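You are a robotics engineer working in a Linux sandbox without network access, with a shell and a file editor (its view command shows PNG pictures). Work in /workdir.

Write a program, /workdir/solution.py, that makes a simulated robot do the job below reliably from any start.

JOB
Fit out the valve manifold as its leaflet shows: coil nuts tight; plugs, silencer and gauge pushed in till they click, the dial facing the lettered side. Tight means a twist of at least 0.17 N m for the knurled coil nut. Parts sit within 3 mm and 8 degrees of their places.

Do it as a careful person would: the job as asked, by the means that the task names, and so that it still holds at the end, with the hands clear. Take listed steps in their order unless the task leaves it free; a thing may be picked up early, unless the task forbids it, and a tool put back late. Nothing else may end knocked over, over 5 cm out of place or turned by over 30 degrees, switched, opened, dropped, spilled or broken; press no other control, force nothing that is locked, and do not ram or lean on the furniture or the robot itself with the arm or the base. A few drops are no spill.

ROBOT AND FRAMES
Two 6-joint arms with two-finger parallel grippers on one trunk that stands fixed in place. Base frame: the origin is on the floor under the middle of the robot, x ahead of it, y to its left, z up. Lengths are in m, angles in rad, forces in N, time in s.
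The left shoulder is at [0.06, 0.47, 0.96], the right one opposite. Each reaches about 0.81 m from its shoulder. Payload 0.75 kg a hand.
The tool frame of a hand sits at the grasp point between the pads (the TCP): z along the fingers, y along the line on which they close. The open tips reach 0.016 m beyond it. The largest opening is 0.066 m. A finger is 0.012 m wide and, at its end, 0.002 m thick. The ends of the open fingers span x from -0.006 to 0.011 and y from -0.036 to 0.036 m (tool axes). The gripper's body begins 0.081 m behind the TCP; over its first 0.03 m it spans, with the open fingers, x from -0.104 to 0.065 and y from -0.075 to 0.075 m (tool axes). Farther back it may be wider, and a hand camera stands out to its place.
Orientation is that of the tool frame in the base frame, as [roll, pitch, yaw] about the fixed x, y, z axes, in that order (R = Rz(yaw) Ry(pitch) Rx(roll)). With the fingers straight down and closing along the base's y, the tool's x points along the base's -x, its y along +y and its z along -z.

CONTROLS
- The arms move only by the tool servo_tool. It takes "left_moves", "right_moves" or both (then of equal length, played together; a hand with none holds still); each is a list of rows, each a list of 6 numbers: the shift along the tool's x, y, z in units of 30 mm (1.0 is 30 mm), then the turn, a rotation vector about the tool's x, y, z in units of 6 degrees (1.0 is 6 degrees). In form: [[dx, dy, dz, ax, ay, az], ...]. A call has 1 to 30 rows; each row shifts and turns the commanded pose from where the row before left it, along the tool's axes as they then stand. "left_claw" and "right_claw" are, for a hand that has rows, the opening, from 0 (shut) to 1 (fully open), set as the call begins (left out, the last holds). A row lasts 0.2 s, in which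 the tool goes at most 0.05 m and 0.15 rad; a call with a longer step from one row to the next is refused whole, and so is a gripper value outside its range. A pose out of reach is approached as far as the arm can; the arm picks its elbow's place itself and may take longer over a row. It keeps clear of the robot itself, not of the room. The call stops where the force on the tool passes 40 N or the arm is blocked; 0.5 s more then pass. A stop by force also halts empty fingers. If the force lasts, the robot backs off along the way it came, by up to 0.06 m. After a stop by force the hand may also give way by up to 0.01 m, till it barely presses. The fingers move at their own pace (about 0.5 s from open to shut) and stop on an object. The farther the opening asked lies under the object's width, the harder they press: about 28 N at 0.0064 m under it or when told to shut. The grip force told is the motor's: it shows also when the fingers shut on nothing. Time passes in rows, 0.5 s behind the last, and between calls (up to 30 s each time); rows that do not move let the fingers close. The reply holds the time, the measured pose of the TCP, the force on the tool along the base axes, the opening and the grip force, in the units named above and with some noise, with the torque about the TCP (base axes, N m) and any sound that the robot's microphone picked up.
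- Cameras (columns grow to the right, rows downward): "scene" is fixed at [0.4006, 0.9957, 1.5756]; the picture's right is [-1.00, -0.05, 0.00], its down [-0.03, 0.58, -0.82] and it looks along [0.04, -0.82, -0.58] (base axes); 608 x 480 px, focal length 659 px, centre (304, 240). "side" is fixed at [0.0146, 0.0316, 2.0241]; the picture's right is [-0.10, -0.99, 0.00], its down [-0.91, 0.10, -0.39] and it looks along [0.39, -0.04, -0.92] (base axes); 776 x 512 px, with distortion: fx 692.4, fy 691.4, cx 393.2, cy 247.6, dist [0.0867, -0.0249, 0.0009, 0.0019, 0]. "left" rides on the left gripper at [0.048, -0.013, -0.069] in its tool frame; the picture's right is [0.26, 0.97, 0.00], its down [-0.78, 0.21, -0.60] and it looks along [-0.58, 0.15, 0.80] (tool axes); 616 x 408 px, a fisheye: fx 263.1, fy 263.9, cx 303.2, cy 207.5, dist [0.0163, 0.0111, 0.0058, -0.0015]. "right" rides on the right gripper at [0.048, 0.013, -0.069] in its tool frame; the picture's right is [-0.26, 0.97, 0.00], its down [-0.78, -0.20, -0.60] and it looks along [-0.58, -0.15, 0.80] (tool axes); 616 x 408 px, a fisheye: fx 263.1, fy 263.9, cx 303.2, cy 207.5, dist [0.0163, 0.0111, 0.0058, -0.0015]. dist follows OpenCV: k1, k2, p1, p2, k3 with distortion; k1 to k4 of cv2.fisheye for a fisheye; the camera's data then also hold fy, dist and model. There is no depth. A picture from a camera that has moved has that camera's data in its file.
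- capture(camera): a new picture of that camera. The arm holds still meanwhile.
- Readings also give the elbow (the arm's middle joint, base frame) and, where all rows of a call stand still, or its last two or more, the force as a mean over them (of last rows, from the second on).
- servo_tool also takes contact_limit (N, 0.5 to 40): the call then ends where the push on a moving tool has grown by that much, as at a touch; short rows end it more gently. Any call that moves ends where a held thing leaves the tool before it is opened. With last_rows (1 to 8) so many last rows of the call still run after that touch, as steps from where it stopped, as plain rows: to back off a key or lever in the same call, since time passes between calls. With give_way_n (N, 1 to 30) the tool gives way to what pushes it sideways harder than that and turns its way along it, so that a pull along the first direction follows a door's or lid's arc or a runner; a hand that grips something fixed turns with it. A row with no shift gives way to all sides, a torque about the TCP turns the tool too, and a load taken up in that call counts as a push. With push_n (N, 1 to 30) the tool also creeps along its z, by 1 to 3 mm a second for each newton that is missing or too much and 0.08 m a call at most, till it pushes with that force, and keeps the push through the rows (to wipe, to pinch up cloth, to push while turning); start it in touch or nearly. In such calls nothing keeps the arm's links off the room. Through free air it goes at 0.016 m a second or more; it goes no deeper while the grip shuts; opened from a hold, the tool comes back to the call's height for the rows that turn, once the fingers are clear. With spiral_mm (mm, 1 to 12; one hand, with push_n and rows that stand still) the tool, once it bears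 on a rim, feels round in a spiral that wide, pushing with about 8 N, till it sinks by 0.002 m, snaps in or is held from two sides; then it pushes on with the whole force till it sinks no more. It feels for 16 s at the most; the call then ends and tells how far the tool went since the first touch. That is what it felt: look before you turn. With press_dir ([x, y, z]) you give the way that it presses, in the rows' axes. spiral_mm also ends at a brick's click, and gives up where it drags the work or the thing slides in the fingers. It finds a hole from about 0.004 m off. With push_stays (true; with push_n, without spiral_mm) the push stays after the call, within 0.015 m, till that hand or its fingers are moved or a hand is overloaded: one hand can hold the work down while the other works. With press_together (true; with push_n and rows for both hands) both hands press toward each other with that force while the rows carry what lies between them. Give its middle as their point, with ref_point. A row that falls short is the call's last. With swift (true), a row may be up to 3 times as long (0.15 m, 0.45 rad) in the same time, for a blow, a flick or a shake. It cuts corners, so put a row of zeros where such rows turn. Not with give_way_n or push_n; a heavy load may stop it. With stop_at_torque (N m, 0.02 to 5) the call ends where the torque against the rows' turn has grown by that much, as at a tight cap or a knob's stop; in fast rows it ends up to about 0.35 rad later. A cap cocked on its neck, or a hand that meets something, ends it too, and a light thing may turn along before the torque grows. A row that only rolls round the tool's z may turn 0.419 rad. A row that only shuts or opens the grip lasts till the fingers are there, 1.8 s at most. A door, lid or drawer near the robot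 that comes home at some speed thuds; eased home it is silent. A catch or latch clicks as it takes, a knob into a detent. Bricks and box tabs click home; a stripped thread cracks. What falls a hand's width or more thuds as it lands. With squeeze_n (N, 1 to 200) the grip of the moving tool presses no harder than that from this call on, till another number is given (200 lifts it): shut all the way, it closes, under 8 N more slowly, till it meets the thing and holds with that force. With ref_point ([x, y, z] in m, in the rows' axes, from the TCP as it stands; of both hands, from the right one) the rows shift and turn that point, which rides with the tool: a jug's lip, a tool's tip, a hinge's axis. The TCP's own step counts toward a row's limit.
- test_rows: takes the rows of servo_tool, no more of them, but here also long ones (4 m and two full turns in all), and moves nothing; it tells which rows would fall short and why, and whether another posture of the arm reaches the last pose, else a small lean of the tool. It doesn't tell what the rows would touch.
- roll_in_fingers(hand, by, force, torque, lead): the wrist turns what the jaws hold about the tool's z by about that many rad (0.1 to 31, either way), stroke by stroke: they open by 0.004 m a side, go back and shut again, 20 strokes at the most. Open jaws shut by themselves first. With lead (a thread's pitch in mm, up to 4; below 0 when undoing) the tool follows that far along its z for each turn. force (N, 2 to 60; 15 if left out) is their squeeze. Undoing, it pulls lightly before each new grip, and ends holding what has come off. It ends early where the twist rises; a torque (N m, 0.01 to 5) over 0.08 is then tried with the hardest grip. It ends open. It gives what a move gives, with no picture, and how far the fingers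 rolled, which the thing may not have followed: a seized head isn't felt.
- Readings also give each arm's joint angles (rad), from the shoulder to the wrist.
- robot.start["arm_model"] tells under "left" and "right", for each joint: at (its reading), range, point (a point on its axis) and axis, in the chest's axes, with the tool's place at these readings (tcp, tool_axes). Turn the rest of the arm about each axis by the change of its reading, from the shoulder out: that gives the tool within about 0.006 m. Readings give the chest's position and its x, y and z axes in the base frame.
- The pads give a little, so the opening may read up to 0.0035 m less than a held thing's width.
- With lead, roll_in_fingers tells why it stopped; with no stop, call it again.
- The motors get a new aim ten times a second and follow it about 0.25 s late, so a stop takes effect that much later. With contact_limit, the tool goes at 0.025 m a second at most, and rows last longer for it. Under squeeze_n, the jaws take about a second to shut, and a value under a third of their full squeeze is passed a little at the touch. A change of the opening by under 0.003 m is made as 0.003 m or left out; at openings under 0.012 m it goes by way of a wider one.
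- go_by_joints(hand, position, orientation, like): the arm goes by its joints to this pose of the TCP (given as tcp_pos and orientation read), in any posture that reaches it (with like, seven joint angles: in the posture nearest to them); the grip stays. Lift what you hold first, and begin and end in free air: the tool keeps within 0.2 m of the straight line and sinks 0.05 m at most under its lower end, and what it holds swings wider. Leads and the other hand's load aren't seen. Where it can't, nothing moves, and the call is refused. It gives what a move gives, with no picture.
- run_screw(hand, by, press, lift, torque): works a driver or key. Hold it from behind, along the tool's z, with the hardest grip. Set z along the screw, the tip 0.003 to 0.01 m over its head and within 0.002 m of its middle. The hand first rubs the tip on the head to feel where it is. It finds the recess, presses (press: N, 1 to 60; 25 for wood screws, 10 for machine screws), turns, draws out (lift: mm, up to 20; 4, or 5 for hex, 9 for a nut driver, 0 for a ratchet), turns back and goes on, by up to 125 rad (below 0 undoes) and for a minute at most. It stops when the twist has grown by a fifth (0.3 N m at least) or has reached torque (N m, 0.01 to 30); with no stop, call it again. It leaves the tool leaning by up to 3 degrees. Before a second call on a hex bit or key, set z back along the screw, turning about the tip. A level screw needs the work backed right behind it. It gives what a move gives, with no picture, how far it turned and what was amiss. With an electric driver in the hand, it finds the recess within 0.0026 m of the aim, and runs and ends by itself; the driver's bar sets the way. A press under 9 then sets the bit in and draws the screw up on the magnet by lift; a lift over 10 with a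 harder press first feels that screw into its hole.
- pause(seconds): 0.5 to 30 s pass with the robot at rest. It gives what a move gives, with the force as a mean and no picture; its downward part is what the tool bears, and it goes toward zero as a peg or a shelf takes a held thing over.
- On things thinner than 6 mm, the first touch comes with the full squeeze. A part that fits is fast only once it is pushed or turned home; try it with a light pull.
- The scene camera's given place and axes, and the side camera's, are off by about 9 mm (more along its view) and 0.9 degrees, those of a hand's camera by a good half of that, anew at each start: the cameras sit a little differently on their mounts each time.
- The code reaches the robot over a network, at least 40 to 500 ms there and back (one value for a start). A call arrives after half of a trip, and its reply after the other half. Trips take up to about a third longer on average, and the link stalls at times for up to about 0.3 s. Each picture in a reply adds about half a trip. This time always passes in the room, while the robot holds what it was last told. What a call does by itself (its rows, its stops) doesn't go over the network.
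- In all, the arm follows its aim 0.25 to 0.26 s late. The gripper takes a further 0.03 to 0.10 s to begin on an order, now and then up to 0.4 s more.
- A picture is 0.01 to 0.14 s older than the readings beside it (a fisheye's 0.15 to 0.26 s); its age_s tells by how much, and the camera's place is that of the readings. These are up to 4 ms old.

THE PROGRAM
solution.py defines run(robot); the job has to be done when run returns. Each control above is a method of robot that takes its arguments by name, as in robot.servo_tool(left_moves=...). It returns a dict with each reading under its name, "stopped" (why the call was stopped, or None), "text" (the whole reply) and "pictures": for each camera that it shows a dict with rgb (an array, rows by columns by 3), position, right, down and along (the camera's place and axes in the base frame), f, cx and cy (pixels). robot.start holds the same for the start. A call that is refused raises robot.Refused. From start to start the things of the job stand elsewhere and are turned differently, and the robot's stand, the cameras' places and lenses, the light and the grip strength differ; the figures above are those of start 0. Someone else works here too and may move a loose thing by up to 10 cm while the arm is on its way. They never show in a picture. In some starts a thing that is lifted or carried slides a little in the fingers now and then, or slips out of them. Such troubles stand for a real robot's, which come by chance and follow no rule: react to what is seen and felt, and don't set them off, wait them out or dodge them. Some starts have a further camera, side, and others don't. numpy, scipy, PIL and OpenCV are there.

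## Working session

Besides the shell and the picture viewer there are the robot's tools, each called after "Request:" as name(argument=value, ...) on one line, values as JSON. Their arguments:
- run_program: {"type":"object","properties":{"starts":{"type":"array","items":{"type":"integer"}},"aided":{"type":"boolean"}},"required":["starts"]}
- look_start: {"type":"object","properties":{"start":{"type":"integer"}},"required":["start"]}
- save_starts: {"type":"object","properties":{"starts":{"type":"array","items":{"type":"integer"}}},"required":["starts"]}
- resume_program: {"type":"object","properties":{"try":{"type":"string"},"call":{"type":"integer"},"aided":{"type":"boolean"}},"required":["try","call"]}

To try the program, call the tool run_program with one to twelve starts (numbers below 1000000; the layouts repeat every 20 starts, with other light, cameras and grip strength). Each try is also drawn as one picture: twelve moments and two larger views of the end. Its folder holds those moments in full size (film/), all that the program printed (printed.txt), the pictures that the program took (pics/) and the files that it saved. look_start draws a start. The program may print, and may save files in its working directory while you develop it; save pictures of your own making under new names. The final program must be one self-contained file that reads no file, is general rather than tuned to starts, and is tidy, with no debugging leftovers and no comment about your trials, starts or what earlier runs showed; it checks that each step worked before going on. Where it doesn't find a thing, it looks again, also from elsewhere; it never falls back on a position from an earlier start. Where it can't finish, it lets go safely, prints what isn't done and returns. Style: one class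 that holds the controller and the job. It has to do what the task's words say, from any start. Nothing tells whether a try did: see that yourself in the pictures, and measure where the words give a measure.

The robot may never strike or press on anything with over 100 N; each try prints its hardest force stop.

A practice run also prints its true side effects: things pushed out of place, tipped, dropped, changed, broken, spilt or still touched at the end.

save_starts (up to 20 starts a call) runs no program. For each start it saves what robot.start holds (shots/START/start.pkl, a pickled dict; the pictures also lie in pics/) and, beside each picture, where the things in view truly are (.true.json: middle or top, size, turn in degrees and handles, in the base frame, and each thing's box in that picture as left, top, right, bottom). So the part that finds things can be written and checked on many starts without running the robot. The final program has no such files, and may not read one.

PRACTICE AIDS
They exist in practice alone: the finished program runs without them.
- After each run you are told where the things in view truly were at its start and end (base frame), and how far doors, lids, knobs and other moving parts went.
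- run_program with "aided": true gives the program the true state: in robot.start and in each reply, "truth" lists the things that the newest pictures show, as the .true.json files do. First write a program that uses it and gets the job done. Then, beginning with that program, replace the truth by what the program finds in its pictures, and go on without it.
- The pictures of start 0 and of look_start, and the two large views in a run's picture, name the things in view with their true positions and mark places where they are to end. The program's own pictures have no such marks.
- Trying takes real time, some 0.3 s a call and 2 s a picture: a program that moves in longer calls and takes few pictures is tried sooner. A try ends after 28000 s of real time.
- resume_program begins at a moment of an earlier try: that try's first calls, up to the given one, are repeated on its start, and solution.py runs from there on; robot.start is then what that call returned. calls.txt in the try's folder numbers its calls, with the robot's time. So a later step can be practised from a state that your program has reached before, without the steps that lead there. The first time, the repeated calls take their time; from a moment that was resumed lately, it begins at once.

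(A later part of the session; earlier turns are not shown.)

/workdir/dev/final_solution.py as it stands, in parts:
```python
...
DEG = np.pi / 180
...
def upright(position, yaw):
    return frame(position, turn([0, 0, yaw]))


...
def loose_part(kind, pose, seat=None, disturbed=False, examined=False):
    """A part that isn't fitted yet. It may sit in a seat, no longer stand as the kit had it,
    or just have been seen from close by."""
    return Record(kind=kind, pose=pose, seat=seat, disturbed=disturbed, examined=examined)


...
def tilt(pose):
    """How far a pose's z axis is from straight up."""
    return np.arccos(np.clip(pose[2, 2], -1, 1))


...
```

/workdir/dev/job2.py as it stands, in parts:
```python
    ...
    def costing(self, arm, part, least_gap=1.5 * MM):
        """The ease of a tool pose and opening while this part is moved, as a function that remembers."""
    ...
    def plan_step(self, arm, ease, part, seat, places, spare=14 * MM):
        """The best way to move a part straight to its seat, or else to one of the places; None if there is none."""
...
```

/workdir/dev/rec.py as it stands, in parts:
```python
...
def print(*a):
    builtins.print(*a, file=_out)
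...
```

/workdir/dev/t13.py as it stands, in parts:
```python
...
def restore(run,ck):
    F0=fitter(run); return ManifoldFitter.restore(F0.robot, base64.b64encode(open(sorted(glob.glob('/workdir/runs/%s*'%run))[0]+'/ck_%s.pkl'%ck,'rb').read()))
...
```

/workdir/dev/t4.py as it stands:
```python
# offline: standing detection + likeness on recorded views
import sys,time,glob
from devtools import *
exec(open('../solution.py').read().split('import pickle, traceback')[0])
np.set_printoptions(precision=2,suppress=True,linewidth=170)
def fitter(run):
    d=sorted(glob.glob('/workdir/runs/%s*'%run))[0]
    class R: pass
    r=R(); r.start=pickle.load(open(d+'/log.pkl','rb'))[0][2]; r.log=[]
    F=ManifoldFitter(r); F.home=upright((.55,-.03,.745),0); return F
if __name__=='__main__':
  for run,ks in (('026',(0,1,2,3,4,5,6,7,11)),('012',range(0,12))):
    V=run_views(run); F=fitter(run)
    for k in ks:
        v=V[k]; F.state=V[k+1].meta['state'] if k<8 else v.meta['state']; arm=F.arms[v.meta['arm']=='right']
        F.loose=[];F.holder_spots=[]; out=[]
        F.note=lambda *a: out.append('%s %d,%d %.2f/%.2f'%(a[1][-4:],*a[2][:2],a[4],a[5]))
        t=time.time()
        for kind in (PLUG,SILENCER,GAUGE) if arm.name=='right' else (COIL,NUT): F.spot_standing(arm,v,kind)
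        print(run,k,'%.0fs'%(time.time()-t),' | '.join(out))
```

```bash
cd /workdir/dev; cat ctl.py
```

```text
class Trouble(Exception):
    """A step did not go as it should."""


class ManifoldFitter:
    """Drives the two arms by what their cameras see, and fits out the manifold."""

    def __init__(self, robot):
        self.robot = robot
        self.arms = [self.make_arm(name, index) for index, name in enumerate(("left", "right"))]
        self.body = manifold_shape()
        self.seats = leaflet()
        self.loose, self.holder_spots, self.taken = [], [], Counter()
        self.shaken = False
        self.home = self.lost_at = None
        # What is estimated: six joint offsets for each arm, then the manifold's x, y, z and yaw.
        # Until the manifold is seen, the mat is taken to lie well under the hands.
        self.state = np.r_[np.zeros(14), min(robot.start[arm.name + "_tcp_pos"][2] for arm in self.arms) - PARKED, 0]
        self.doubt = np.diag(np.r_[np.tile([0.015, 0.015, 0.02, 0.05, 0.05, 0.07], 2), 0.1, 0.1, 0.1, 0.5] ** 2)

    # ------------------------------------------------------------ readings

    def make_arm(self, name, index):
        start = self.robot.start
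        model, chest = start["arm_model"][name], frame(start["chest position"], np.array(start["chest axes"]).T)
        arm = Record(
            name=name, index=index, offsets=slice(6 * index, 6 * index + 6), zero=np.array(model["at"])[JOINTS],
            limits=np.array(model["range"])[JOINTS].T, points=apply(chest, model["point"])[JOINTS],
            axes=unit(np.array(model["axis"])[JOINTS] @ chest[:3, :3].T),
            tool=chest @ frame(model["tcp"], Rotation.from_matrix(np.array(model["tool_axes"]).T).as_matrix()),
            straining=False, held=None)
        self.read(arm, start)
        arm.aim = arm.joints
        # The tool's pose in the frame of its camera.
        arm.mount = inverse(make_view(start["pictures"][name]).pose) @ forward(arm, arm.joints)[0]
        arm.mount_doubt = spread((4, 4, 6), 0.4)
        return arm

    def read(self, arm, reply):
        axes = Rotation.from_euler("xyz", reply[arm.name + "_orientation"]).as_matrix()
        joints = np.array(reply[arm.name + "_joint angles"])[JOINTS]
        exact = solve(arm, frame(reply[arm.name + "_tcp_pos"], axes), joints)
        arm.joints = joints if exact is None else exact
        arm.opening = reply[arm.name + "_gripper_width"]
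        arm.force = np.array(reply[arm.name + "_wrist_force"])

    def pose(self, arm):
        """Where the tool truly is, as far as the joint offsets are known."""
        return forward(arm, arm.joints + self.state[arm.offsets])[0]

    def manifold(self):
        return upright(self.state[12:15], self.state[15])

    def fitted(self):
        return [seat for seat in self.seats if seat.filled]

    # ------------------------------------------------------------ motion

    def order(self, control, **arguments):
        """Make one call, and keep track of where each arm's command now lies."""
        reply = getattr(self.robot, control)(**arguments)
        for arm in self.arms:
            self.read(arm, reply)
            if reply["stopped"] and arm.name + "_moves" in arguments:
                arm.aim = arm.joints
            elif not arm.straining:
                arm.aim = arm.joints + np.clip(arm.aim - arm.joints, *play(arm, arm.joints))
        self.note_call(control, arguments, reply)
        for arm in self.arms:
            if arm.held is not None and "snap" in str(reply.get("heard")):
                arm.held.clicked = True
            if arm.held is not None and reply[arm.name + "_gripper_force"] < 8:  # the grip is slack: see how it ends
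                self.read(arm, self.robot.pause(seconds=1.5))
            if arm.held is not None and arm.opening < 3.5 * MM:
                name, self.lost_at, arm.held = arm.held.kind.name, self.pose(arm)[:3, 3], None
                raise Trouble("the %s slipped out of the fingers" % name)
        return reply

    def joints_for(self, arm, goal, margin=0.06):
        """The joint readings that put the tool at the goal; None if it is out of easy reach."""
        swing = bearing(arm, goal[:3, 3]) - bearing(arm, arm.tool[:3, 3])
        seed = np.array([arm.zero[0] + arm.axes[0, 2] * swing, 0.6, 1.1, 0, 1.3, 0])
        seed[5] = turn_of(forward(arm, seed)[0][:3, :3].T @ goal[:3, :3])[2]
        joints = solve(arm, goal, seed)
        if joints is None:
            return None
        joints -= self.state[arm.offsets]
        joints[5] = wrap(joints[5])
        inside = np.all((joints > arm.limits[0] + margin) & (joints < arm.limits[1] - margin))
        return joints if inside and min(joints[2] - STRAIGHT_ELBOW, joints[4] - STRAIGHT_WRIST) > margin else None

    def reach(self, arm, goal):
        joints = self.joints_for(arm, goal, margin=0.02)
        if joints is None:
            raise Trouble("a place is out of the %s arm's reach" % arm.name)
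        return joints

    def path(self, arm, goals, stride):
        """Joint readings along straight lines through the goals."""
        offsets, path = self.state[arm.offsets], [arm.joints]
        for goal in goals:
            first, last = path[-1], self.reach(arm, goal)
            origin = forward(arm, first + offsets)[0][:3, 3]
            count = int(max(np.linalg.norm(goal[:3, 3] - origin) / stride, np.abs(last - first).max() / 0.12)) + 1
            for share in np.arange(1, count + 1) / count:
                seed = first + share * (last - first) + offsets
                between = frame(origin + share * (goal[:3, 3] - origin), forward(arm, seed)[0][:3, :3])
                joints = solve(arm, between, seed)
                path.append((seed if joints is None else joints) - offsets)
        return path[1:]

    def drive(self, *plans, rest=0, **options):
        """Lead the commands of one or both arms through lists of joint angles. Returns the last reply."""
        tracks = [(arm, rows_for(arm, aims)) for arm, aims in plans]
        length = max(len(rows) for _, rows in tracks) + rest
        for first in range(0, length, 30):
            for arm, rows in tracks:
                some = (rows + [([0.0] * 6, rows[-1][1])] * length)[first:min(first + 30, length)]
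                options[arm.name + "_moves"], arm.aim = [row for row, _ in some], some[-1][1]
            reply = self.order("servo_tool", **options)
            if reply["stopped"]:
                break
        return reply

    def move(self, arm, *goals, stride=0.025, free=False, **options):
        """Go through the goals, with each joint's command led by its play. Returns the last reply.
        In free air, the joints that have come a long way one way end at that edge of their play."""
        joints, slack, run, aims = arm.joints, arm.aim - arm.joints, np.zeros(6), []
        for following in self.path(arm, goals, stride):
            low, high = play(arm, following)
            change = np.where(np.abs(following - joints) > 1e-3, following - joints, 0)
            slack = np.where(change > 0, high, np.where(change < 0, low, np.clip(slack, low, high)))
            joints, run = joints + change, np.where(change * run < 0, change, run + change)
            aims.append(following + slack)
        reply = self.drive((arm, aims), **options)
        if free and not reply["stopped"]:
            arm.aim = np.where(np.abs(run) > 0.01, arm.joints + slack, arm.aim)
        return reply

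    def go(self, arm, *goals, **options):
        """A move through free air."""
        reply = self.move(arm, *goals, free=True, **options)
        if arm.held is None and "held thing" in (reply["stopped"] or ""):  # the fingers have merely lost touch
            reply = self.move(arm, *goals, free=True, **options)
        if reply["stopped"]:
            raise Trouble("the %s arm was stopped: %s" % (arm.name, reply["stopped"]))

    def relax(self, arm, **options):
        """Put each joint's command in the middle of its play, so that the hand presses on nothing."""
        self.drive((arm, [arm.joints + play(arm, arm.joints).mean(0)]), rest=1, **options)

    def grip(self, arm, opening, rows=2, **options):
        claw = float(np.clip(opening / OPEN, 0, 1))
        options.update({arm.name + "_moves": [[0.0] * 6] * rows, arm.name + "_claw": claw})
        return self.order("servo_tool", **options)

    def above(self, arm, pose, height):
        """The pose, raised; and drawn toward the shoulder, if it would be out of reach."""
        inward = turn([0, 0, bearing(arm, pose[:3, 3])]) @ [-5 * MM, 0, 0]
        poses = [frame(count * inward + height * UP) @ pose for count in range(12)]
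        return next((pose for pose in poses if self.joints_for(arm, pose, margin=0.03) is not None), poses[0])

    def travel(self, arm, goal, opening=None):
        """Rise above everything on the mat, cross over and come down to the goal."""
        level, here = self.state[14] + CLEAR, self.pose(arm)
        corners = [self.above(arm, pose, level - pose[2, 3]) for pose in (here, goal) if pose[2, 3] < level]
        claw = {} if opening is None else {arm.name + "_claw": float(min(opening / OPEN, 1))}
        self.go(arm, *corners, goal, rest=1, **claw)

    # ------------------------------------------------------------ seeing

    def look(self, arm):
        """A picture from the hand, with the camera's true pose and what the hand hides."""
        view = make_view(self.robot.capture(camera=arm.name)["pictures"][arm.name])
        self.place_view(arm, view)
        self.note_view(arm, view)
        return view

    def place_view(self, arm, view):
        view.pose = self.pose(arm) @ inverse(arm.mount)
        view.covers = moved(finger_shape(arm.opening), arm.mount)

    def learn_mount(self, arm, view):
        """Find where the camera sits on the hand, from the outline of the fingers."""
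        variants = [frame((0, 0, depth * MM)) @ arm.mount for depth in range(-16, 17, 4)]
        fit = locate(view, finger_shape(arm.opening), arm.mount, arm.mount_doubt, radius=30, variants=variants,
                     tries=5, reaches=(4, 3, 2, 6, 4, 3, 2, 1.5))
        self.note("mount", fit.support, step_of(inverse(arm.mount) @ fit.pose) * 1000)
        if fit.support > 0.6:
            arm.mount = fit.pose
            self.place_view(arm, view)
        if fit.support > 0.87:
            arm.mount_doubt = fit.covariance + spread(0.3, 0.02)

    def mounted(self):
        """The fitted parts, in the manifold's frame."""
        return [solid for seat in self.fitted() for solid in moved(seat.kind.shape, seat.pose)]

    def solids(self, without=None):
        """The loose parts and their holder, in the room's frame."""
        solids = [solid for part in self.loose if part is not without for solid in moved(part.kind.shape, part.pose)]
        if self.holder_spots:
            low, high = np.min(self.holder_spots, 0) - HOLDER_RIM, np.max(self.holder_spots, 0) + HOLDER_RIM
            low[2], high[2] = low[2] - PLUG.waits, low[2] - 3 * MM
            solids.append(box(*np.c_[low, high] / MM, UNSEEN, spacing=10))
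        return solids

    def obstacles(self, without=None):
        return self.solids(without) + moved(self.body + self.mounted(), self.manifold())

    def covers(self, view, without=None):
        """Everything that may hide a part from the camera, in the camera's frame."""
        return view.covers + moved(self.obstacles(without), inverse(view.pose))

    def see_manifold(self, arm, view):
        """The manifold's pose as this picture shows it, or None. It also improves the estimates."""
        covers = view.covers + moved(self.solids(), inverse(view.pose))
        if arm.held is not None:
            covers += moved(arm.held.kind.shape, arm.mount @ arm.held.pose)
        guess, mounted = inverse(view.pose) @ self.manifold(), self.mounted()

        def fit_near(pose):
            around = covers + moved(mounted, pose)
            rough = locate(view, self.body, pose, spread(8, 2), around, radius=16)
            return refine(view, self.body, rough.pose, pose, spread(8, 2), around, reaches=(3, 2))

        fit = fit_near(guess)
        if fit.support < 0.65:
            whole = self.body + mounted
            variants = [guess @ upright((x * MM, 0, 0), yaw * DEG) for x in (-12, 0, 12) for yaw in range(-8, 9, 4)]
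            others = (locate(view, whole, guess, spread(15, 4), covers, radius=40, variants=variants, tries=3),
                      find_manifold(view, view.pose, whole, view.covers))
            fit = max([fit] + [fit_near(other.pose) for other in others if other and other.support > 0.55],
                      key=lambda fit: fit.support)
        self.note_fit("manifold", view, self.body, fit.pose, covers + moved(mounted, fit.pose), fit)
        if fit.support < 0.55 or fit.count < 100:
            return None
        self.absorb(arm, arm.mount, fit)
        self.place_view(arm, view)
        return view.pose @ fit.pose

    def absorb(self, arm, mount, fit):
        """A Kalman step on the joint offsets and the manifold's place, from one sight of it."""
        sight, prior = inverse(mount) @ fit.pose, self.state.copy()

        def miss(state):
            tool = forward(arm, arm.joints + state[arm.offsets])[0]
            return step_of(inverse(upright(state[12:15], state[15])) @ tool @ sight)

        lever = np.stack([step_of(inverse(sight) @ nudge(1e-6 * e) @ sight) for e in np.eye(6)], 1) / 1e-6
        noise = 4 * fit.covariance + lever @ spread(1.0, 0.25) @ lever.T
        loose = np.diag(np.r_[np.zeros(12), 0.05, 0.05, 0, 0.3] ** 2)
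        for doubt in (self.doubt, self.doubt + loose):
            state = prior
            for _ in range(3):
                rates = np.stack([miss(state + 1e-6 * e) - miss(state) for e in np.eye(16)], 1) / 1e-6
                surprise = rates @ (state - prior) - miss(state)
                weight = np.linalg.inv(rates @ doubt @ rates.T + noise)
                gain = doubt @ rates.T @ weight
                state = prior + gain @ surprise
            self.note("absorb", surprise @ weight @ surprise, state[arm.offsets] * 1000, state[12:] * 1000)
            if surprise @ weight @ surprise < 25:
                self.state, self.doubt = state, doubt - gain @ rates @ doubt
                return
```

```bash
cd /workdir/dev; cat kin.py; cat dbg.py xt.py rec.py
```

```text
# ---------------------------------------------------------------- the arms

JOINTS = [0, 1, 3, 4, 5, 6]  # the third listed joint never turns
DOWN = np.diag([-1.0, 1.0, -1.0])
TIP = 16.6 * MM  # from the TCP to the fingertips
STRAIGHT_ELBOW, STRAIGHT_WRIST = 0.21, 0.12  # the least bends with which the arm stays under control
SOFTNESS = np.array([6.4, 3, 2.4, 13, 13, 60]) / 1000  # of each joint, in rad per N m
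OPEN = 66 * MM
CLEAR, PARKED = 0.14, 0.25  # heights over the mat: at which the TCP passes over everything, and at which it waits
SLIDING_FORCE, LIFT = 8.0, 3.5  # N for each hand: to slide the bare manifold, and to lighten it meanwhile
NEAR_HOME = 35 * MM  # how near to its first place the manifold is put back
LEAN_COST = 15  # in choosing a grasp, for each rad by which the hand leans
STATIONS = (0.405, 0.11), (0.425, -0.065)  # where the left and the right hand reach the manifold from above
STROKE = 2.9  # how far the last joint turns to either side
TIGHT = 0.21  # N m: the twist asked for, and what the joint's friction may add to its reading
# In x and y from the manifold's first place: the middle and the half size of the area in which its parts
# are looked for, and spots on either side where one may be set down.
WORK_AREA = (-0.025, 0.0), (0.2, 0.42)
FREE_SPOTS = [(-0.13, 0.285), (0.02, 0.285), (-0.13, 0.22), (-0.06, 0.285), (0.02, 0.22), (-0.06, 0.22)]


def forward(arm, joints):
    """The tool's pose at these joint angles, and its motion for each joint."""
    pose, points, axes = np.eye(4), [], []
    for point, axis, angle in zip(arm.points, arm.axes, joints - arm.zero):
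        points.append(apply(pose, point))
        axes.append(pose[:3, :3] @ axis)
        rotation = turn(axis * angle)
        pose = pose @ frame(point - rotation @ point, rotation)
    pose = pose @ arm.tool
    return pose, np.hstack([np.cross(axes, pose[:3, 3] - points), axes]).T


def solve(arm, goal, joints):
    """Joint angles near the given ones that reach the goal; None if there are none."""
    joints = np.array(joints, float)
    for _ in range(40):
        pose, rates = forward(arm, joints)
        miss = np.r_[goal[:3, 3] - pose[:3, 3], turn_of(goal[:3, :3] @ pose[:3, :3].T)]
        if np.abs(miss).max() < 1e-6:
            return joints
        step = np.linalg.solve(rates.T @ rates + 1e-6 * np.eye(6), rates.T @ miss)
        joints += step / max(1, np.abs(step[:5]).max() / 0.4)
        joints[2] = max(joints[2], STRAIGHT_ELBOW)
    return None


def bearing(arm, point):
    """The direction from the shoulder to a point, seen from above."""
    return np.arctan2(point[1] - arm.points[0, 1], point[0] - arm.points[0, 0])


def play(arm, joints):
    """How far the command runs ahead of each joint when that turns backward and forward."""
    reach = np.linalg.norm((forward(arm, joints)[0][:3, 3] - arm.points[0])[:2])
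    return MM * np.array([[-2.5, -63 * reach, -6, -4.5, -6, -4.5], [2.5, 15 * reach, 9, 2.5, 1, 4.5]])


def rows_for(arm, aims):
    """The rows that take the arm's command through these joint angles, each with the angles it leads to."""
    commanded, rows = forward(arm, arm.aim)[0], []
    for aim in aims:
        aim = np.r_[aim[:2], max(aim[2], STRAIGHT_ELBOW), aim[3:]]
        step = step_of(inverse(commanded) @ forward(arm, aim)[0])
        count = int(max(np.linalg.norm(step[:3]) / 0.045, np.linalg.norm(step[3:]) / 0.14)) + 1
        for share in np.arange(1, count + 1) / count:
            part = inverse(nudge(step * (share - 1 / count))) @ nudge(step * share)
            rows.append(((step_of(part) / np.repeat([30 * MM, 6 * DEG], 3)).tolist(), aim))
        commanded = commanded @ nudge(step)
    return rows


def hand_axes(yaw, lean=0.0):
    """Fingers down with the camera looking along yaw, then leant so that they point that way."""
    return turn([0, 0, yaw]) @ turn([0, -lean, 0]) @ DOWN


# ---------------------------------------------------------------- grasps

def reaching(spot, floor, past=5 * MM):
    """The tool's pose with the fingertips just past a spot (a pose), and kept above a floor."""
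    tool = spot @ frame((0, 0, past - TIP))
    corners = apply(tool, [(-6 * MM, 0, TIP), (11 * MM, 0, TIP)])
    return raised(tool, max(floor - corners[:, 2].min(), 0))


def grasps(kind, pose):
    """The proper ways to take a part as it lies: its pose, the tool's pose on it, the width, and a rank."""
    standing, floor, poses = tilt(pose) < 30 * DEG, lowest(kind.shape, pose), [pose]
    if kind.round and abs(pose[2, 2]) > 0.7:
        poses = [pose @ upright((0, 0, 0), yaw) for yaw in YAWS]
    elif kind.round:
        poses = [pose @ upright((0, 0, 0), np.arctan2(pose[2, 1], pose[2, 0]) + yaw) for yaw in (0, np.pi)]
    for pose, (rank, (yaw, offset, width)) in product(poses, enumerate(kind.grips)):
        for lean in np.arange(-180, 180, 10 if standing else 5) * DEG:
            tool = pose @ frame((offset, 0, kind.waist), hand_axes(yaw, lean))
            if tilt(tool) > 125 * DEG and abs(tool[2, 1]) < 0.4:
                tool = reaching(tool, floor + 3 * MM) if standing else reaching(tool, floor + MM, 7 * MM)
                yield Record(pose=pose, grasp=inverse(pose) @ tool, width=width, rank=rank, rough=False)


def rough_grasps(kind, pose, chance):
    """Ways to get hold of a part from any side and anywhere along it, just to move it elsewhere."""
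    points = np.vstack([apply(pose, part.edges[:, :3]) for part in kind.whole])
    for along in (kind.waist, kind.height - 3 * MM, -5 * MM if kind.tube else 3 * MM):
        for yaw, lean in product(YAWS, np.array([0, 15, 29, 36, 43, 50]) * DEG):
            tool = reaching(frame(apply(pose, along * UP), hand_axes(yaw, lean)), points[:, 2].min() + MM)
            x, y, z = apply(inverse(tool), points).T
            between = y[(z < TIP) & (np.abs(x - 3 * MM) < 5 * MM + 0.35 * (TIP - z))]
            if len(between) and 5 * MM < np.ptp(between) < OPEN - 8 * MM:
                tool = tool @ frame((0, (between.min() + between.max()) / 2, 0))
                rank = (np.ptp(between) + 2 * abs(along - kind.waist)) / (4 * MM) + 3 * chance.random()
                yield Record(pose=pose, grasp=inverse(pose) @ tool, width=np.ptp(between), rank=rank, rough=True)


def best_move(ease, ways, places, spare, most_lean=55 * DEG):
    """The best of the ways to take a part, with so much spare room between the fingers, and to set it at
    one of the places (pose, cost); None if there is none."""
    best = None
    ups, costs = np.reshape([pose[2, :3] for pose, _ in places], (-1, 3)), np.array([cost for _, cost in places])
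    for way in sorted(ways, key=lambda way: -tilt(way.pose @ way.grasp)):
        leans = np.arccos(np.clip(-ups @ way.grasp[:3, 2], -1, 1))
        least = np.where(leans < most_lean, costs + LEAN_COST * leans, np.inf)
        start = way.rank + LEAN_COST * (np.pi - tilt(way.pose @ way.grasp))
        for index in np.argsort(least):
            if start + least[index] >= (np.inf if best is None else best.cost - 0.5):
                break
            start = way.rank + ease(way.pose @ way.grasp, way.width + spare)
            if np.isfinite(start):
                cost = start + costs[index] + ease(places[index][0] @ way.grasp, way.width + 8 * MM)
                if cost < (np.inf if best is None else best.cost):
                    best = Record(cost=cost, end=places[index][0], opening=way.width + spare, **vars(way))
    return best

    # DEBUG
    def note(self, *a):
        print(*[np.round(x, 2) if isinstance(x, (np.ndarray, float)) else x for x in a])

    def note_call(self, control, arguments, reply):
        assert reply['time'] < 4200, 'TIME CAP'
        extra = {k: v for k, v in arguments.items() if not k.endswith('_moves') and k not in ('hand', 'press_dir')}
        extra = ' '.join('%s=%.2f' % (k.split('_')[-1] if 'claw' in k else k, v) for k, v in extra.items())
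        for arm in self.arms:
            if arm.name + '_moves' in arguments or arguments.get('hand') == arm.name:
                self.note(' #%d[%.0f]' % (len(self.robot.log) - 1, reply['time']), arm.name[0], control[:5], len(arguments.get(arm.name + '_moves', [])), extra or '', 'p', np.round(self.pose(arm)[:3, 3] * 1000, 1),
                      'F', np.round(arm.force).astype(int), 'w %.1f' % (arm.opening * 1000), 'g %.0f' % reply[arm.name + '_gripper_force'], 'Tz %.2f' % reply[arm.name + '_wrist_torque'][2], (reply['stopped'] or '')[:90],
                      *['%s: %s' % (k, reply[k]) for k in reply if not k.startswith(('left', 'right', 'chest', 'stop', 'text', 'time', 'pictures'))])

    def note_fit(self, name, view, shape, pose, covers, fit):
        self.nfit = getattr(self, 'nfit', 0) + 1
        W = view.pose @ pose
        self.note('fit%03d' % self.nfit, name, 'sup', fit.support, getattr(fit, 'like', ''), fit.count, W[:3, 3] * 1000, turn_of(W[:3, :3]) / DEG)
        s = outline(view, shape, pose, covers)
        im = cv2.resize(np.clip(view.rgb[..., ::-1] * 1.3, 0, 255).astype(np.uint8), None, fx=2, fy=2, interpolation=cv2.INTER_CUBIC)
        for p in s.pixels:
            cv2.circle(im, (int((2 * p[0] + .5) * 16), int((2 * p[1] + .5) * 16)), 14, (0, 255, 0), -1, cv2.LINE_AA, 4)
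        cv2.imwrite('fit%03d.jpg' % self.nfit, cv2.rotate(im, cv2.ROTATE_180) if view.model == 'fisheye' else im)

    def checkpoint(self, name):
        import pickle
        d = {k: v for k, v in self.__dict__.items() if k not in ('robot', 'body') and not callable(v)}
        class P(pickle.Pickler):
            def persistent_id(s, o):
                return o.name if isinstance(o, Record) and hasattr(o, 'shape') and hasattr(o, 'name') else None
        P(open('ck_%s.pkl' % name, 'wb')).dump(d)
        print('CHECKPOINT', name, 'call', len(self.robot.log) - 1, 'clock', round(time.time() % 10000))

    @classmethod
    def restore(cls, robot, blob):
        import pickle, base64, io
        class U(pickle.Unpickler):
            def persistent_load(s, n):
                return {k.name: k for k in (COIL, NUT, PLUG, SILENCER, GAUGE)}[n]
        self = cls.__new__(cls)
        self.__dict__.update(U(io.BytesIO(base64.b64decode(blob))).load())
        self.robot, self.body = robot, manifold_shape()
        return self

    def note_view(self, arm, view):
        import pickle
        pickle.dump(dict(i=len(self.robot.log) - 1, arm=arm.name, pose=view.pose, mount=arm.mount, opening=arm.opening, state=self.state.copy(),
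                         held=arm.held and (arm.held.kind.name, arm.held.pose)), open('views.pkl', 'ab'))


def run(robot):
    ManifoldFitter(robot).work()


import pickle, traceback, time, builtins
np.set_printoptions(suppress=True, linewidth=200)
_out = open('dbg.txt', 'w', buffering=1)
def print(*a):
    builtins.print(*a, file=_out)
class Rec:
    def __init__(s, r):
        s.r = r; s.start = r.start; s.Refused = r.Refused; s.log = [('start', {}, r.start)]
    def __getattr__(s, n):
        def f(**kw):
            o = getattr(s.r, n)(**kw); s.log.append((n, kw, o)); return o
        return f
_run = run
def run(robot):
    r = Rec(robot)
    try: _run(r)
    except Exception: print(traceback.format_exc()[-600:]); builtins.print('CRASH')
    pickle.dump(r.log, open('log.pkl', 'wb'))
```

```bash
cd /workdir/dev; grep -n "def setups" -B3 -A32 geo.py; grep -n "^NUT\|^COIL\|^PLUG\|^GAUGE\|^SILENCER" -A6 geo.py | head -70; cd ../runs/051_start106; ls pics | sed -n '1,450p' | grep png | awk 'NR%6==0' | tr '\n' ' '
```

```text
008_left.png 025_right.png 083_left.png 105_left.png 128_left.png 150_left.png 184_left.png 198_left.png 211_left.png 225_left.png 238_left.png 298_left.png 311_left.png 324_left.png 337_left.png 350_left.png 416_left.png 429_left.png 441_left.png 454_left.png 468_right.png 510_left.png 529_right.png 547_right.png 565_right.png 583_right.png 603_right.png 623_right.png 641_right.png 659_right.png 678_right.png 697_right.png 718_right.png 736_right.png 753_right.png 771_right.png 811_right.png 
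```

```bash
cd /workdir/dev; grep -n "def setups" *.py | head; grep -n "def setups" -B3 -A32 det.py vis.py geo.py | cut -d- -f3- ; sed -n 150,279p geo.py
```

```text
core.py:465:def setups(hand):
final_solution.py:463:def setups(hand):
vis.py:184:def setups(hand):
vis_c12.py:186:def setups(hand):
GAUGE.flip = upright((-0.7 * MM, 0, 0), np.pi)


vis.py:184:def setups(hand):
    """The pairs of hand and station with which to go at a seat: this hand at its own station and, if that
    can't see or take the part, the other hand, and then both with the manifold out of the way."""
    return [(hand, hand), (1 - hand, hand), (hand, 1 - hand), (1 - hand, 1 - hand), (hand, hand)]


def seat_for(kind, name, x, y, z):
    return Record(kind=kind, name=name, pose=frame(np.array([x, y, z]) * MM), setups=setups(1 if kind.tube else 0),
                  approached=False, clicked=False, filled=False)


def loose_part(kind, pose, seat=None, disturbed=False, examined=False):
    """A part that isn't fitted yet. It may sit in a seat, no longer stand as the kit had it,
    or just have been seen from close by."""
    return Record(kind=kind, pose=pose, seat=seat, disturbed=disturbed, examined=examined)


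def leaflet():
    """The seats on the manifold, in the order in which the leaflet fills them."""
    seats = [seat_for(kind, "%s %d" % (kind.name, 3 - i), *STEMS[i], z)
             for kind, z in ((COIL, BLOCK_TOP + 0.5), (NUT, 77.3)) for i in (2, 1, 0)]
    return seats + [seat_for(kind, "%s in port %s" % (kind.name, port), *PORTS[port][:2], PORT_TOP + 1)
                    for kind, port in ((PLUG, "A"), (PLUG, "B"), (SILENCER, "R"), (GAUGE, "P"))]


def lowest(shape, pose):
    return min(apply(pose, part.edges[:, :3])[:, 2].min() for part in shape)


def tilt(pose):
    """How far a pose's z axis is from straight up."""
    return np.arccos(np.clip(pose[2, 2], -1, 1))

    anchors = np.vstack([foot, foot[:1], head[:1]])
    normals *= np.sign(np.sum(normals * (anchors - middle), 1))[:, None]
    rows = []
    for i, j in enumerate(following):
        for a, b, other, smooth in ((foot[i], foot[j], -2, False), (head[i], head[j], -1, False),
                                    (foot[j], head[j], j, round_sides)):
            count = int(np.linalg.norm(b - a) / (spacing * MM) + 0.47)
            if other < 0 and round_sides:
                count = max(count, 1)
            for share in (np.arange(count) + 0.5) / max(count, 1):
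                rows.append(np.r_[a + share * (b - a), unit(b - a), normals[i], normals[other],
                                  tint, UNSEEN if smooth else creases])
    planes = np.c_[normals, np.sum(normals * anchors, 1)]
    return Record(edges=np.array(rows).reshape(-1, 14), planes=planes, middle=middle, tint=tint,
                  radius=np.linalg.norm(np.vstack([foot, head]) - middle, axis=1).max())


def box(x, y, z, tint, **options):
    corners = [(x[0], y[0]), (x[1], y[0]), (x[1], y[1]), (x[0], y[1])]
    return solid([c + (z[0],) for c in corners], [c + (z[1],) for c in corners], tint, **options)


def drum(x, y, z, radius, tint, sides=32, lying=False, **options):
    """A cylinder or cone along z; lying, it runs along x, and x is then its height."""
    angles = (np.arange(sides) + 0.5) * 2 * np.pi / sides
    rims = [np.c_[x + r * np.cos(angles), y + r * np.sin(angles), np.full(sides, level)]
            for r, level in zip(np.broadcast_to(radius, 2), z)]
    return solid(*[rim[:, ::-1] if lying else rim for rim in rims], tint, round_sides=sides > 8, **options)


def disc(x, y, z, radius, tint, **options):
    return drum(x, y, (z, z + 0.02), radius, tint, creases=UNSEEN, **options)


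def moved(shape, pose):
    """The solids of a shape, carried into another frame."""
    axes, result = pose[:3, :3], []
    for part in shape:
        edges = part.edges.copy()
        edges[:, :12] = (edges[:, :12].reshape(-1, 3) @ axes.T).reshape(-1, 12)
        edges[:, :3] += pose[:3, 3]
        normals = part.planes[:, :3] @ axes.T
        result.append(Record(edges=edges, planes=np.c_[normals, part.planes[:, 3] + normals @ pose[:3, 3]],
                             middle=apply(pose, part.middle), radius=part.radius, tint=part.tint))
    return result


def entry(part, eye, sights, margin=0.0):
    """At what multiple of each sight from the eye it enters a solid, grown by a margin; infinite if it misses."""
    rate = sights @ part.planes[:, :3].T
    share = (part.planes[:, 3] + margin - part.planes[:, :3] @ eye) / np.where(rate == 0, 1e-12, rate)
    enter = np.where(rate < 0, share, 0).max(1, initial=0)
    return np.where(enter < np.where(rate >= 0, share, np.inf).min(1, initial=np.inf), enter, np.inf)


def depths(shape, eye, sights, margin):
    """At what multiple of each sight from the eye it first enters one of the solids."""
    result, directions = np.full(len(sights), np.inf), unit(sights)
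    for part in shape:
        offset = part.middle - eye
        near = np.flatnonzero(offset @ offset - (directions @ offset) ** 2 < (part.radius + 2 * abs(margin)) ** 2)
        result[near] = np.minimum(result[near], entry(part, eye, sights[near], margin))
    return result


def hidden(shape, eye, points, margin=-0.05 * MM):
    """Which points the solids, grown by a margin, hide from the eye."""
    return depths(shape, eye, points - eye, margin) < 1


def clearance(shape, others, most=10 * MM):
    """About how far two groups of solids stay apart, up to the most that matters."""
    gap = most
    for one in shape:
        for other in others:
            if np.linalg.norm(one.middle - other.middle) - one.radius - other.radius < gap:
                gap = min(gap, *[(a.edges[::2, :3] @ b.planes[:, :3].T - b.planes[:, 3]).max(1).min()
                                 for a, b in ((one, other), (other, one))])
    return gap


def outline(view, shape, pose, covers=()):
    """The edge points of a shape (pose in the camera's frame) that the camera should see."""
    eye = inverse(pose)[:3, 3]
    edges = np.vstack([part.edges for part in shape])
    first = np.sum(edges[:, 6:9] * (eye - edges[:, :3]), 1) > 0
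    second = np.sum(edges[:, 9:12] * (eye - edges[:, :3]), 1) > 0
    tints = np.where(first & second, edges[:, 13], edges[:, 12]).astype(int)
    keep = np.flatnonzero((first | second) & (tints != UNSEEN))
    keep = keep[in_picture(view, project(view, apply(pose, edges[keep, :3])))]
    keep = keep[~hidden(shape, eye, edges[keep, :3])]
    keep = keep[~hidden(covers, np.zeros(3), apply(pose, edges[keep, :3]), 1.0 * MM)]
    edges, tints = edges[keep], tints[keep]
    points = edges[:, :3]
    pixels = project(view, apply(pose, points))
    along = unit(project(view, apply(pose, points + 0.1 * MM * edges[:, 3:6])) - pixels)
    outward = project(view, apply(pose, points + 0.1 * MM * (edges[:, 6:9] + edges[:, 9:12]))) - pixels
    normals = along[:, ::-1] * [1, -1]
    normals *= np.where(np.sum(normals * outward, 1) < 0, -1, 1)[:, None]
    distinct = np.ones(len(points), bool)
    for tint in (RED, BRASS):
        own = np.flatnonzero(tints == tint)
        if len(own):
            beyond = eye + 2 * rays(view, pixels[own] + 1.5 * normals[own]) @ pose[:3, :3]
            distinct[own] = ~hidden([part for part in shape if part.tint == tint], eye, beyond)
    return Record(points=points[distinct], pixels=pixels[distinct], normals=normals[distinct], tints=tints[distinct])


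def edge_strength(view, seen, offsets):
    """How well the picture shows each expected edge, at offsets along its normal."""
    spots = seen.pixels[:, None] + seen.normals[:, None] * np.r_[offsets - 0.75, offsets + 0.75][:, None]
    layers = np.broadcast_to(seen.tints[:, None], spots.shape[:2])
    values = map_coordinates(view.channels, [layers, spots[..., 1], spots[..., 0]], order=1, mode="nearest")
    drop = values[:, :len(offsets)] - values[:, len(offsets):]
    drop = np.where(layers[:, :1] == ANY, np.abs(drop), drop)
    return drop / map_coordinates(view.contrast, seen.pixels.T[::-1], order=1, mode="nearest")[:, None]


def match_edges(view, seen, reach):
    """For each expected edge point: how far off the picture's edge lies, and how clear it is."""
    offsets = np.arange(-reach - 0.5, reach + 0.51, 0.5)
    strength = edge_strength(view, seen, offsets)
    inner = strength[:, 1:-1]
    peaks = (inner >= strength[:, :-2]) & (inner > strength[:, 2:]) & (inner > 0.7)
    merit = np.where(peaks, np.sqrt(np.abs(inner)) * np.exp(-0.5 * (offsets[1:-1] / reach) ** 2), 0)
    best = merit.argmax(1) + 1
    index = np.arange(len(best))
    before, top, after = (strength[index, best + k] for k in (-1, 0, 1))
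    fine = 0.25 * (before - after) / np.minimum(before - 2 * top + after, -1e-6)
    return offsets[best] + np.clip(fine, -0.25, 0.25), np.where(merit.max(1) > 0, np.clip(top / 3, 0, 1), 0)
```

```bash
cd /workdir/runs/051_start106; python3 - <<'EOF'
import glob,cv2,numpy as np,re
fs=sorted(glob.glob('pics/*.png'))
fs=[f for f in fs if 519<=int(re.search(r'(\d+)_',f).group(1))<=625]
print(len(fs),[f[5:8] for f in fs])
ims=[]
for f in fs[:30]:
    im=cv2.rotate(cv2.imread(f),cv2.ROTATE_180)[60:380,150:470]
    im=np.clip(im*1.3,0,255).astype(np.uint8).copy()
    cv2.putText(im,f[5:-4],(5,20),0,0.6,(0,255,255),2); ims.append(im)
while len(ims)%6: ims.append(ims[0]*0)
cv2.imwrite('/tmp/a.jpg',np.vstack([np.hstack(ims[i:i+6]) for i in range(0,len(ims),6)]))
EOF
```

```text
33 ['520', '524', '529', '531', '534', '536', '540', '545', '547', '549', '551', '556', '561', '563', '565', '567', '571', '577', '579', '581', '583', '587', '592', '594', '597', '599', '603', '608', '610', '612', '614', '618', '623']
```

View /tmp/a.jpg

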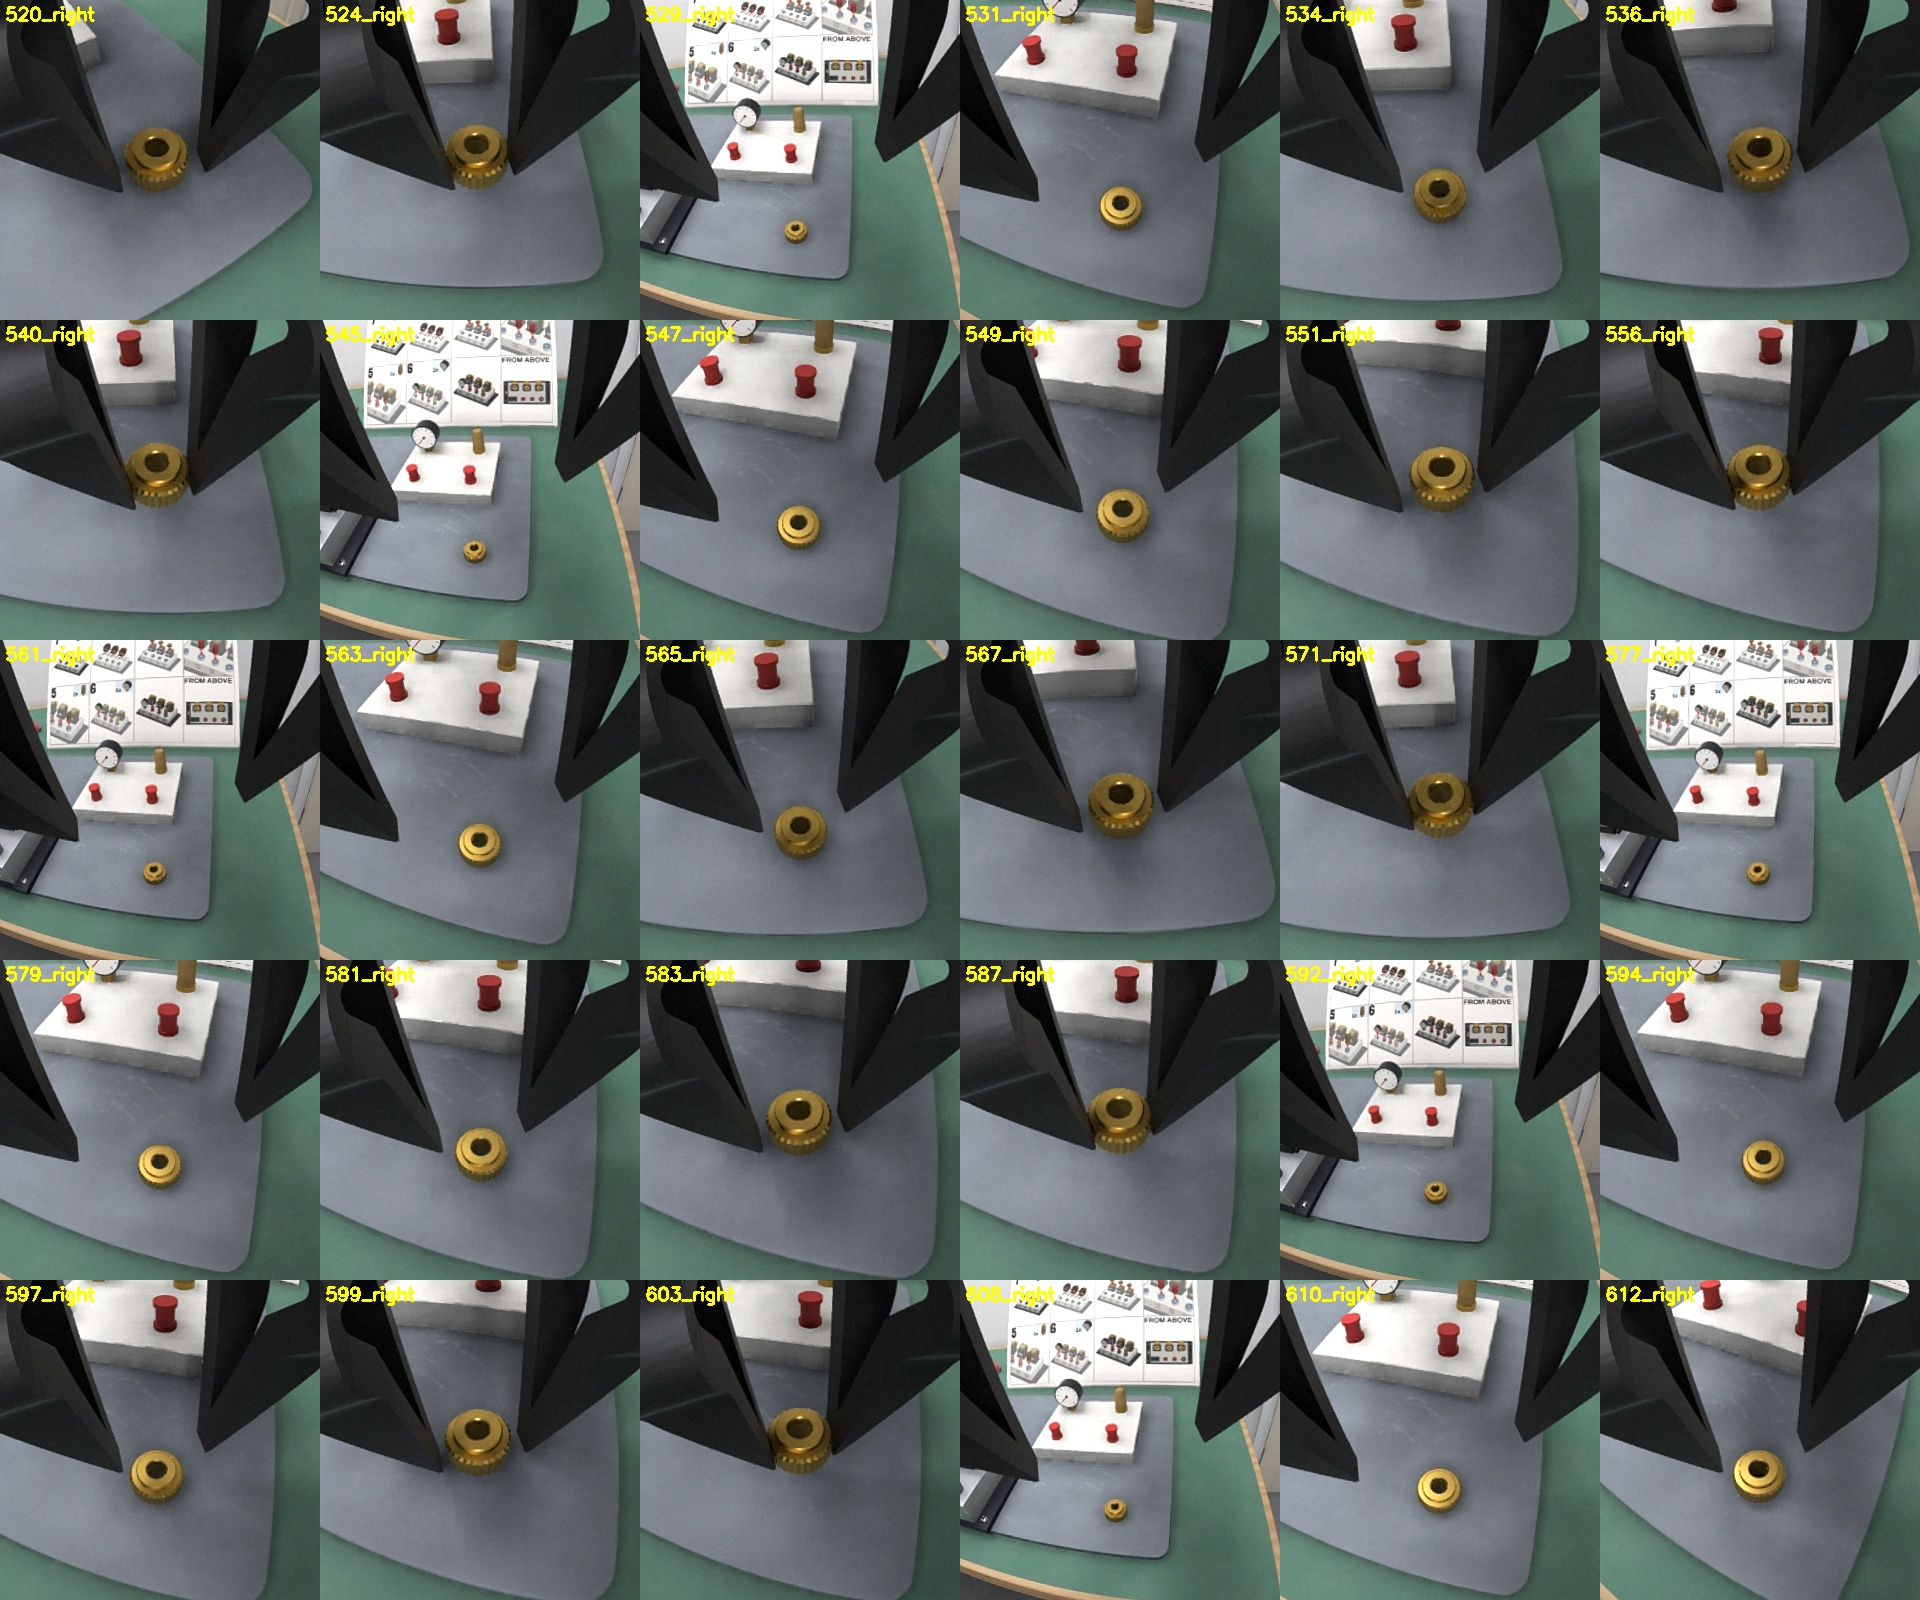

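```bash
cd /workdir/dev; ls ../runs/046_start101/*.pkl; head -30 t26.py; grep -n "^STEMS\|^PORTS\|^HOLDER_RIM" -A2 vis.py geo.py det.py | head -20
```

```text
../runs/046_start101/ck_L.pkl
../runs/046_start101/ck_R.pkl
../runs/046_start101/ck_a.pkl
../runs/046_start101/ck_coil1.pkl
../runs/046_start101/ck_coil2.pkl
../runs/046_start101/ck_coil3.pkl
../runs/046_start101/ck_coilnut1.pkl
../runs/046_start101/ck_coilnut2.pkl
../runs/046_start101/ck_coilnut3.pkl
../runs/046_start101/ck_gaugeinportP.pkl
../runs/046_start101/ck_pluginportA.pkl
../runs/046_start101/ck_pluginportB.pkl
../runs/046_start101/ck_silencerinportR.pkl
../runs/046_start101/log.pkl
../runs/046_start101/views.pkl
from t13 import *
import sys,re,time
for run in sys.argv[1:]:
    d='/workdir/runs/'+run; ck='a'; call=0; todo=[]
    for l in open(d+'/dbg.txt'):
        m=re.match(r' #(\d+)\[',l)
        if m: call=int(m.group(1))
        if l.startswith('CHECKPOINT'): ck=l.split()[1]
        m=re.match(r'fit(\d+) manifold sup (\S+) +(\d+) \[(.*)\] \[(.*)\]',l)
        if m and 0<float(m.group(2))<0.65 and int(m.group(1))>8: todo.append((call,ck,m.group(1),m.group(2),m.group(4),m.group(5)))
    if not todo: continue
    log=pickle.load(open(d+'/log.pkl','rb')); f=open(d+'/views.pkl','rb'); M=[]
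    while True:
        try: M.append(pickle.load(f))
        except EOFError: break
    for call,ck,n,sup,p,r in todo[:9]:
        m=[m for m in M if m['i']>call][0]
        v=make_view(log[m['i']][2]['pictures'][m['arm']]); v.pose=m['pose']; v.covers=moved(finger_shape(m['opening']),m['mount'])
        F=restore(run,ck); F.state=m['state']; arm=F.arms[m['arm']=='right']; arm.mount=m['mount']; F.loose=[]
        arm.held=m['held'] and Record(kind={k.name:k for k in (COIL,NUT,PLUG,SILENCER,GAUGE)}[m['held'][0]],pose=m['held'][1])
        out=[]; F.note_fit=lambda name,view,shape,pose,cov,fit: out.append((fit.support,fit.count,view.pose@pose)); F.absorb=lambda *a:None; F.place_view=lambda *a:None
        t=time.time(); F.see_manifold(arm,v); s,c,W=out[0]
        print(run,n,ck,sup,p,r.split()[-1],'->','%.2f'%s,c,W[:3,3]*1e3,'%.1f'%(heading(W)/DEG),'est',F.state[12:14]*1e3,'%.1fs'%(time.time()-t),flush=True)
vis.py:73:PORTS = {"P": (-30, 66, 3), "A": (-30, 18, 4), "B": (-30, -24, 4), "R": (-30, -66, 5)}
vis.py:74:STEMS = [(22, 56), (22, 0), (22, -56)]
vis.py-75-BLOCK_TOP, PORT_TOP, STEM_TOP = 40, 51.3, 85
vis.py-76-DIAL, NEEDLE = np.array([-11.3, 0, 29.5]), -45.6 * DEG  # the gauge's dial: its middle, and where its needle rests
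vis.py:77:HOLDER_RIM = np.array([25, 29, 0]) * MM  # how far the holder of the push-in parts reaches beyond them
vis.py-78-
vis.py-79-
```

```bash
cd /workdir/dev; cat t13.py; cat > t28.py <<'EOF'
from t13 import *
import sys,time
for run in sys.argv[1:]:
    F=restore(run,'coil3'); F.loose=[]; F.note=lambda *a:None
    print(run, F.state[12:], F.arms[1].points[0])
    for hand in (0,1):
        arm=F.arms[hand]
        for seat in F.seats[3:6]:
            row=[]
            for st in ([(0.405,0.11),(0.405,0.14)] if hand==0 else [(0.425,-0.065),(0.415,-0.065),(0.405,-0.065),(0.415,-0.09),(0.405,-0.09),(0.405,-0.11),(0.395,-0.11),(0.405,-0.125)]):
                F.state[12:14]=st; F.state[15]=0
                spot=np.r_[F.home[:2,3]+(-0.13,0.285*(1-2*hand)),F.state[14]]
                part=loose_part(seat.kind,upright(spot,0),disturbed=True)
                plan=F.plan_step(arm,F.costing(arm,part),part,seat,[])
                row.append('%s:%s'%(st,'-' if not plan else '%.0f/%.0f'%(plan.cost,180-tilt(plan.grasp)/DEG)))
            print(arm.name,seat.name,' '.join(row),flush=True)
EOF
python3 t28.py 046_start101 046_start92 046_start96
```

```text
from t4 import *
import base64
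def restore(run,ck):
    F0=fitter(run); return ManifoldFitter.restore(F0.robot, base64.b64encode(open(sorted(glob.glob('/workdir/runs/%s*'%run))[0]+'/ck_%s.pkl'%ck,'rb').read()))
if __name__=='__main__':
  for run,ck,kind,p,r in (('038_start58','silencerinportR',GAUGE,[604.27,-198.99,775.32],[49.97,79.06,-50.38]),('038_start62','pluginportA',PLUG,[393.16,-104.92,788.74],[24.65,88.87,-23.91])):
    F=restore(run,ck); arm=F.arms[1]
    F.loose=[q for q in F.loose if q.kind is not kind]
    part=Record(kind=kind,pose=frame(np.array(p)*MM,turn(np.array(r)*DEG)),seat=None,disturbed=True)
    print(part.pose, lowest(kind.shape,part.pose), F.state[12:], np.array(F.holder_spots))
    obst=F.solids(part)+moved(F.body,F.manifold())
    for w in F.grasps(part,0):
        tool=w.pose@w.grasp; hand=moved(hand_shape(w.width+.006),tool)
        if F.joints_for(arm,tool) is not None: print(w.rank,round(180-tilt(tool)/DEG),tool[:3,2],'gap %.1f'%(1e3*clearance(hand,obst)),'%.1f'%F.ease(arm,tool,w.width+.006,obst))Traceback (most recent call last):
  File "/workdir/dev/t28.py", line 4, in <module>
    F=restore(run,'coil3'); F.loose=[]; F.note=lambda *a:None
  File "/workdir/dev/t13.py", line 4, in restore
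    F0=fitter(run); return ManifoldFitter.restore(F0.robot, base64.b64encode(open(sorted(glob.glob('/workdir/runs/%s*'%run))[0]+'/ck_%s.pkl'%ck,'rb').read()))
                           ^^^^^^^^^^^^^^^^^^^^^^
AttributeError: type object 'ManifoldFitter' has no attribute 'restore'
```

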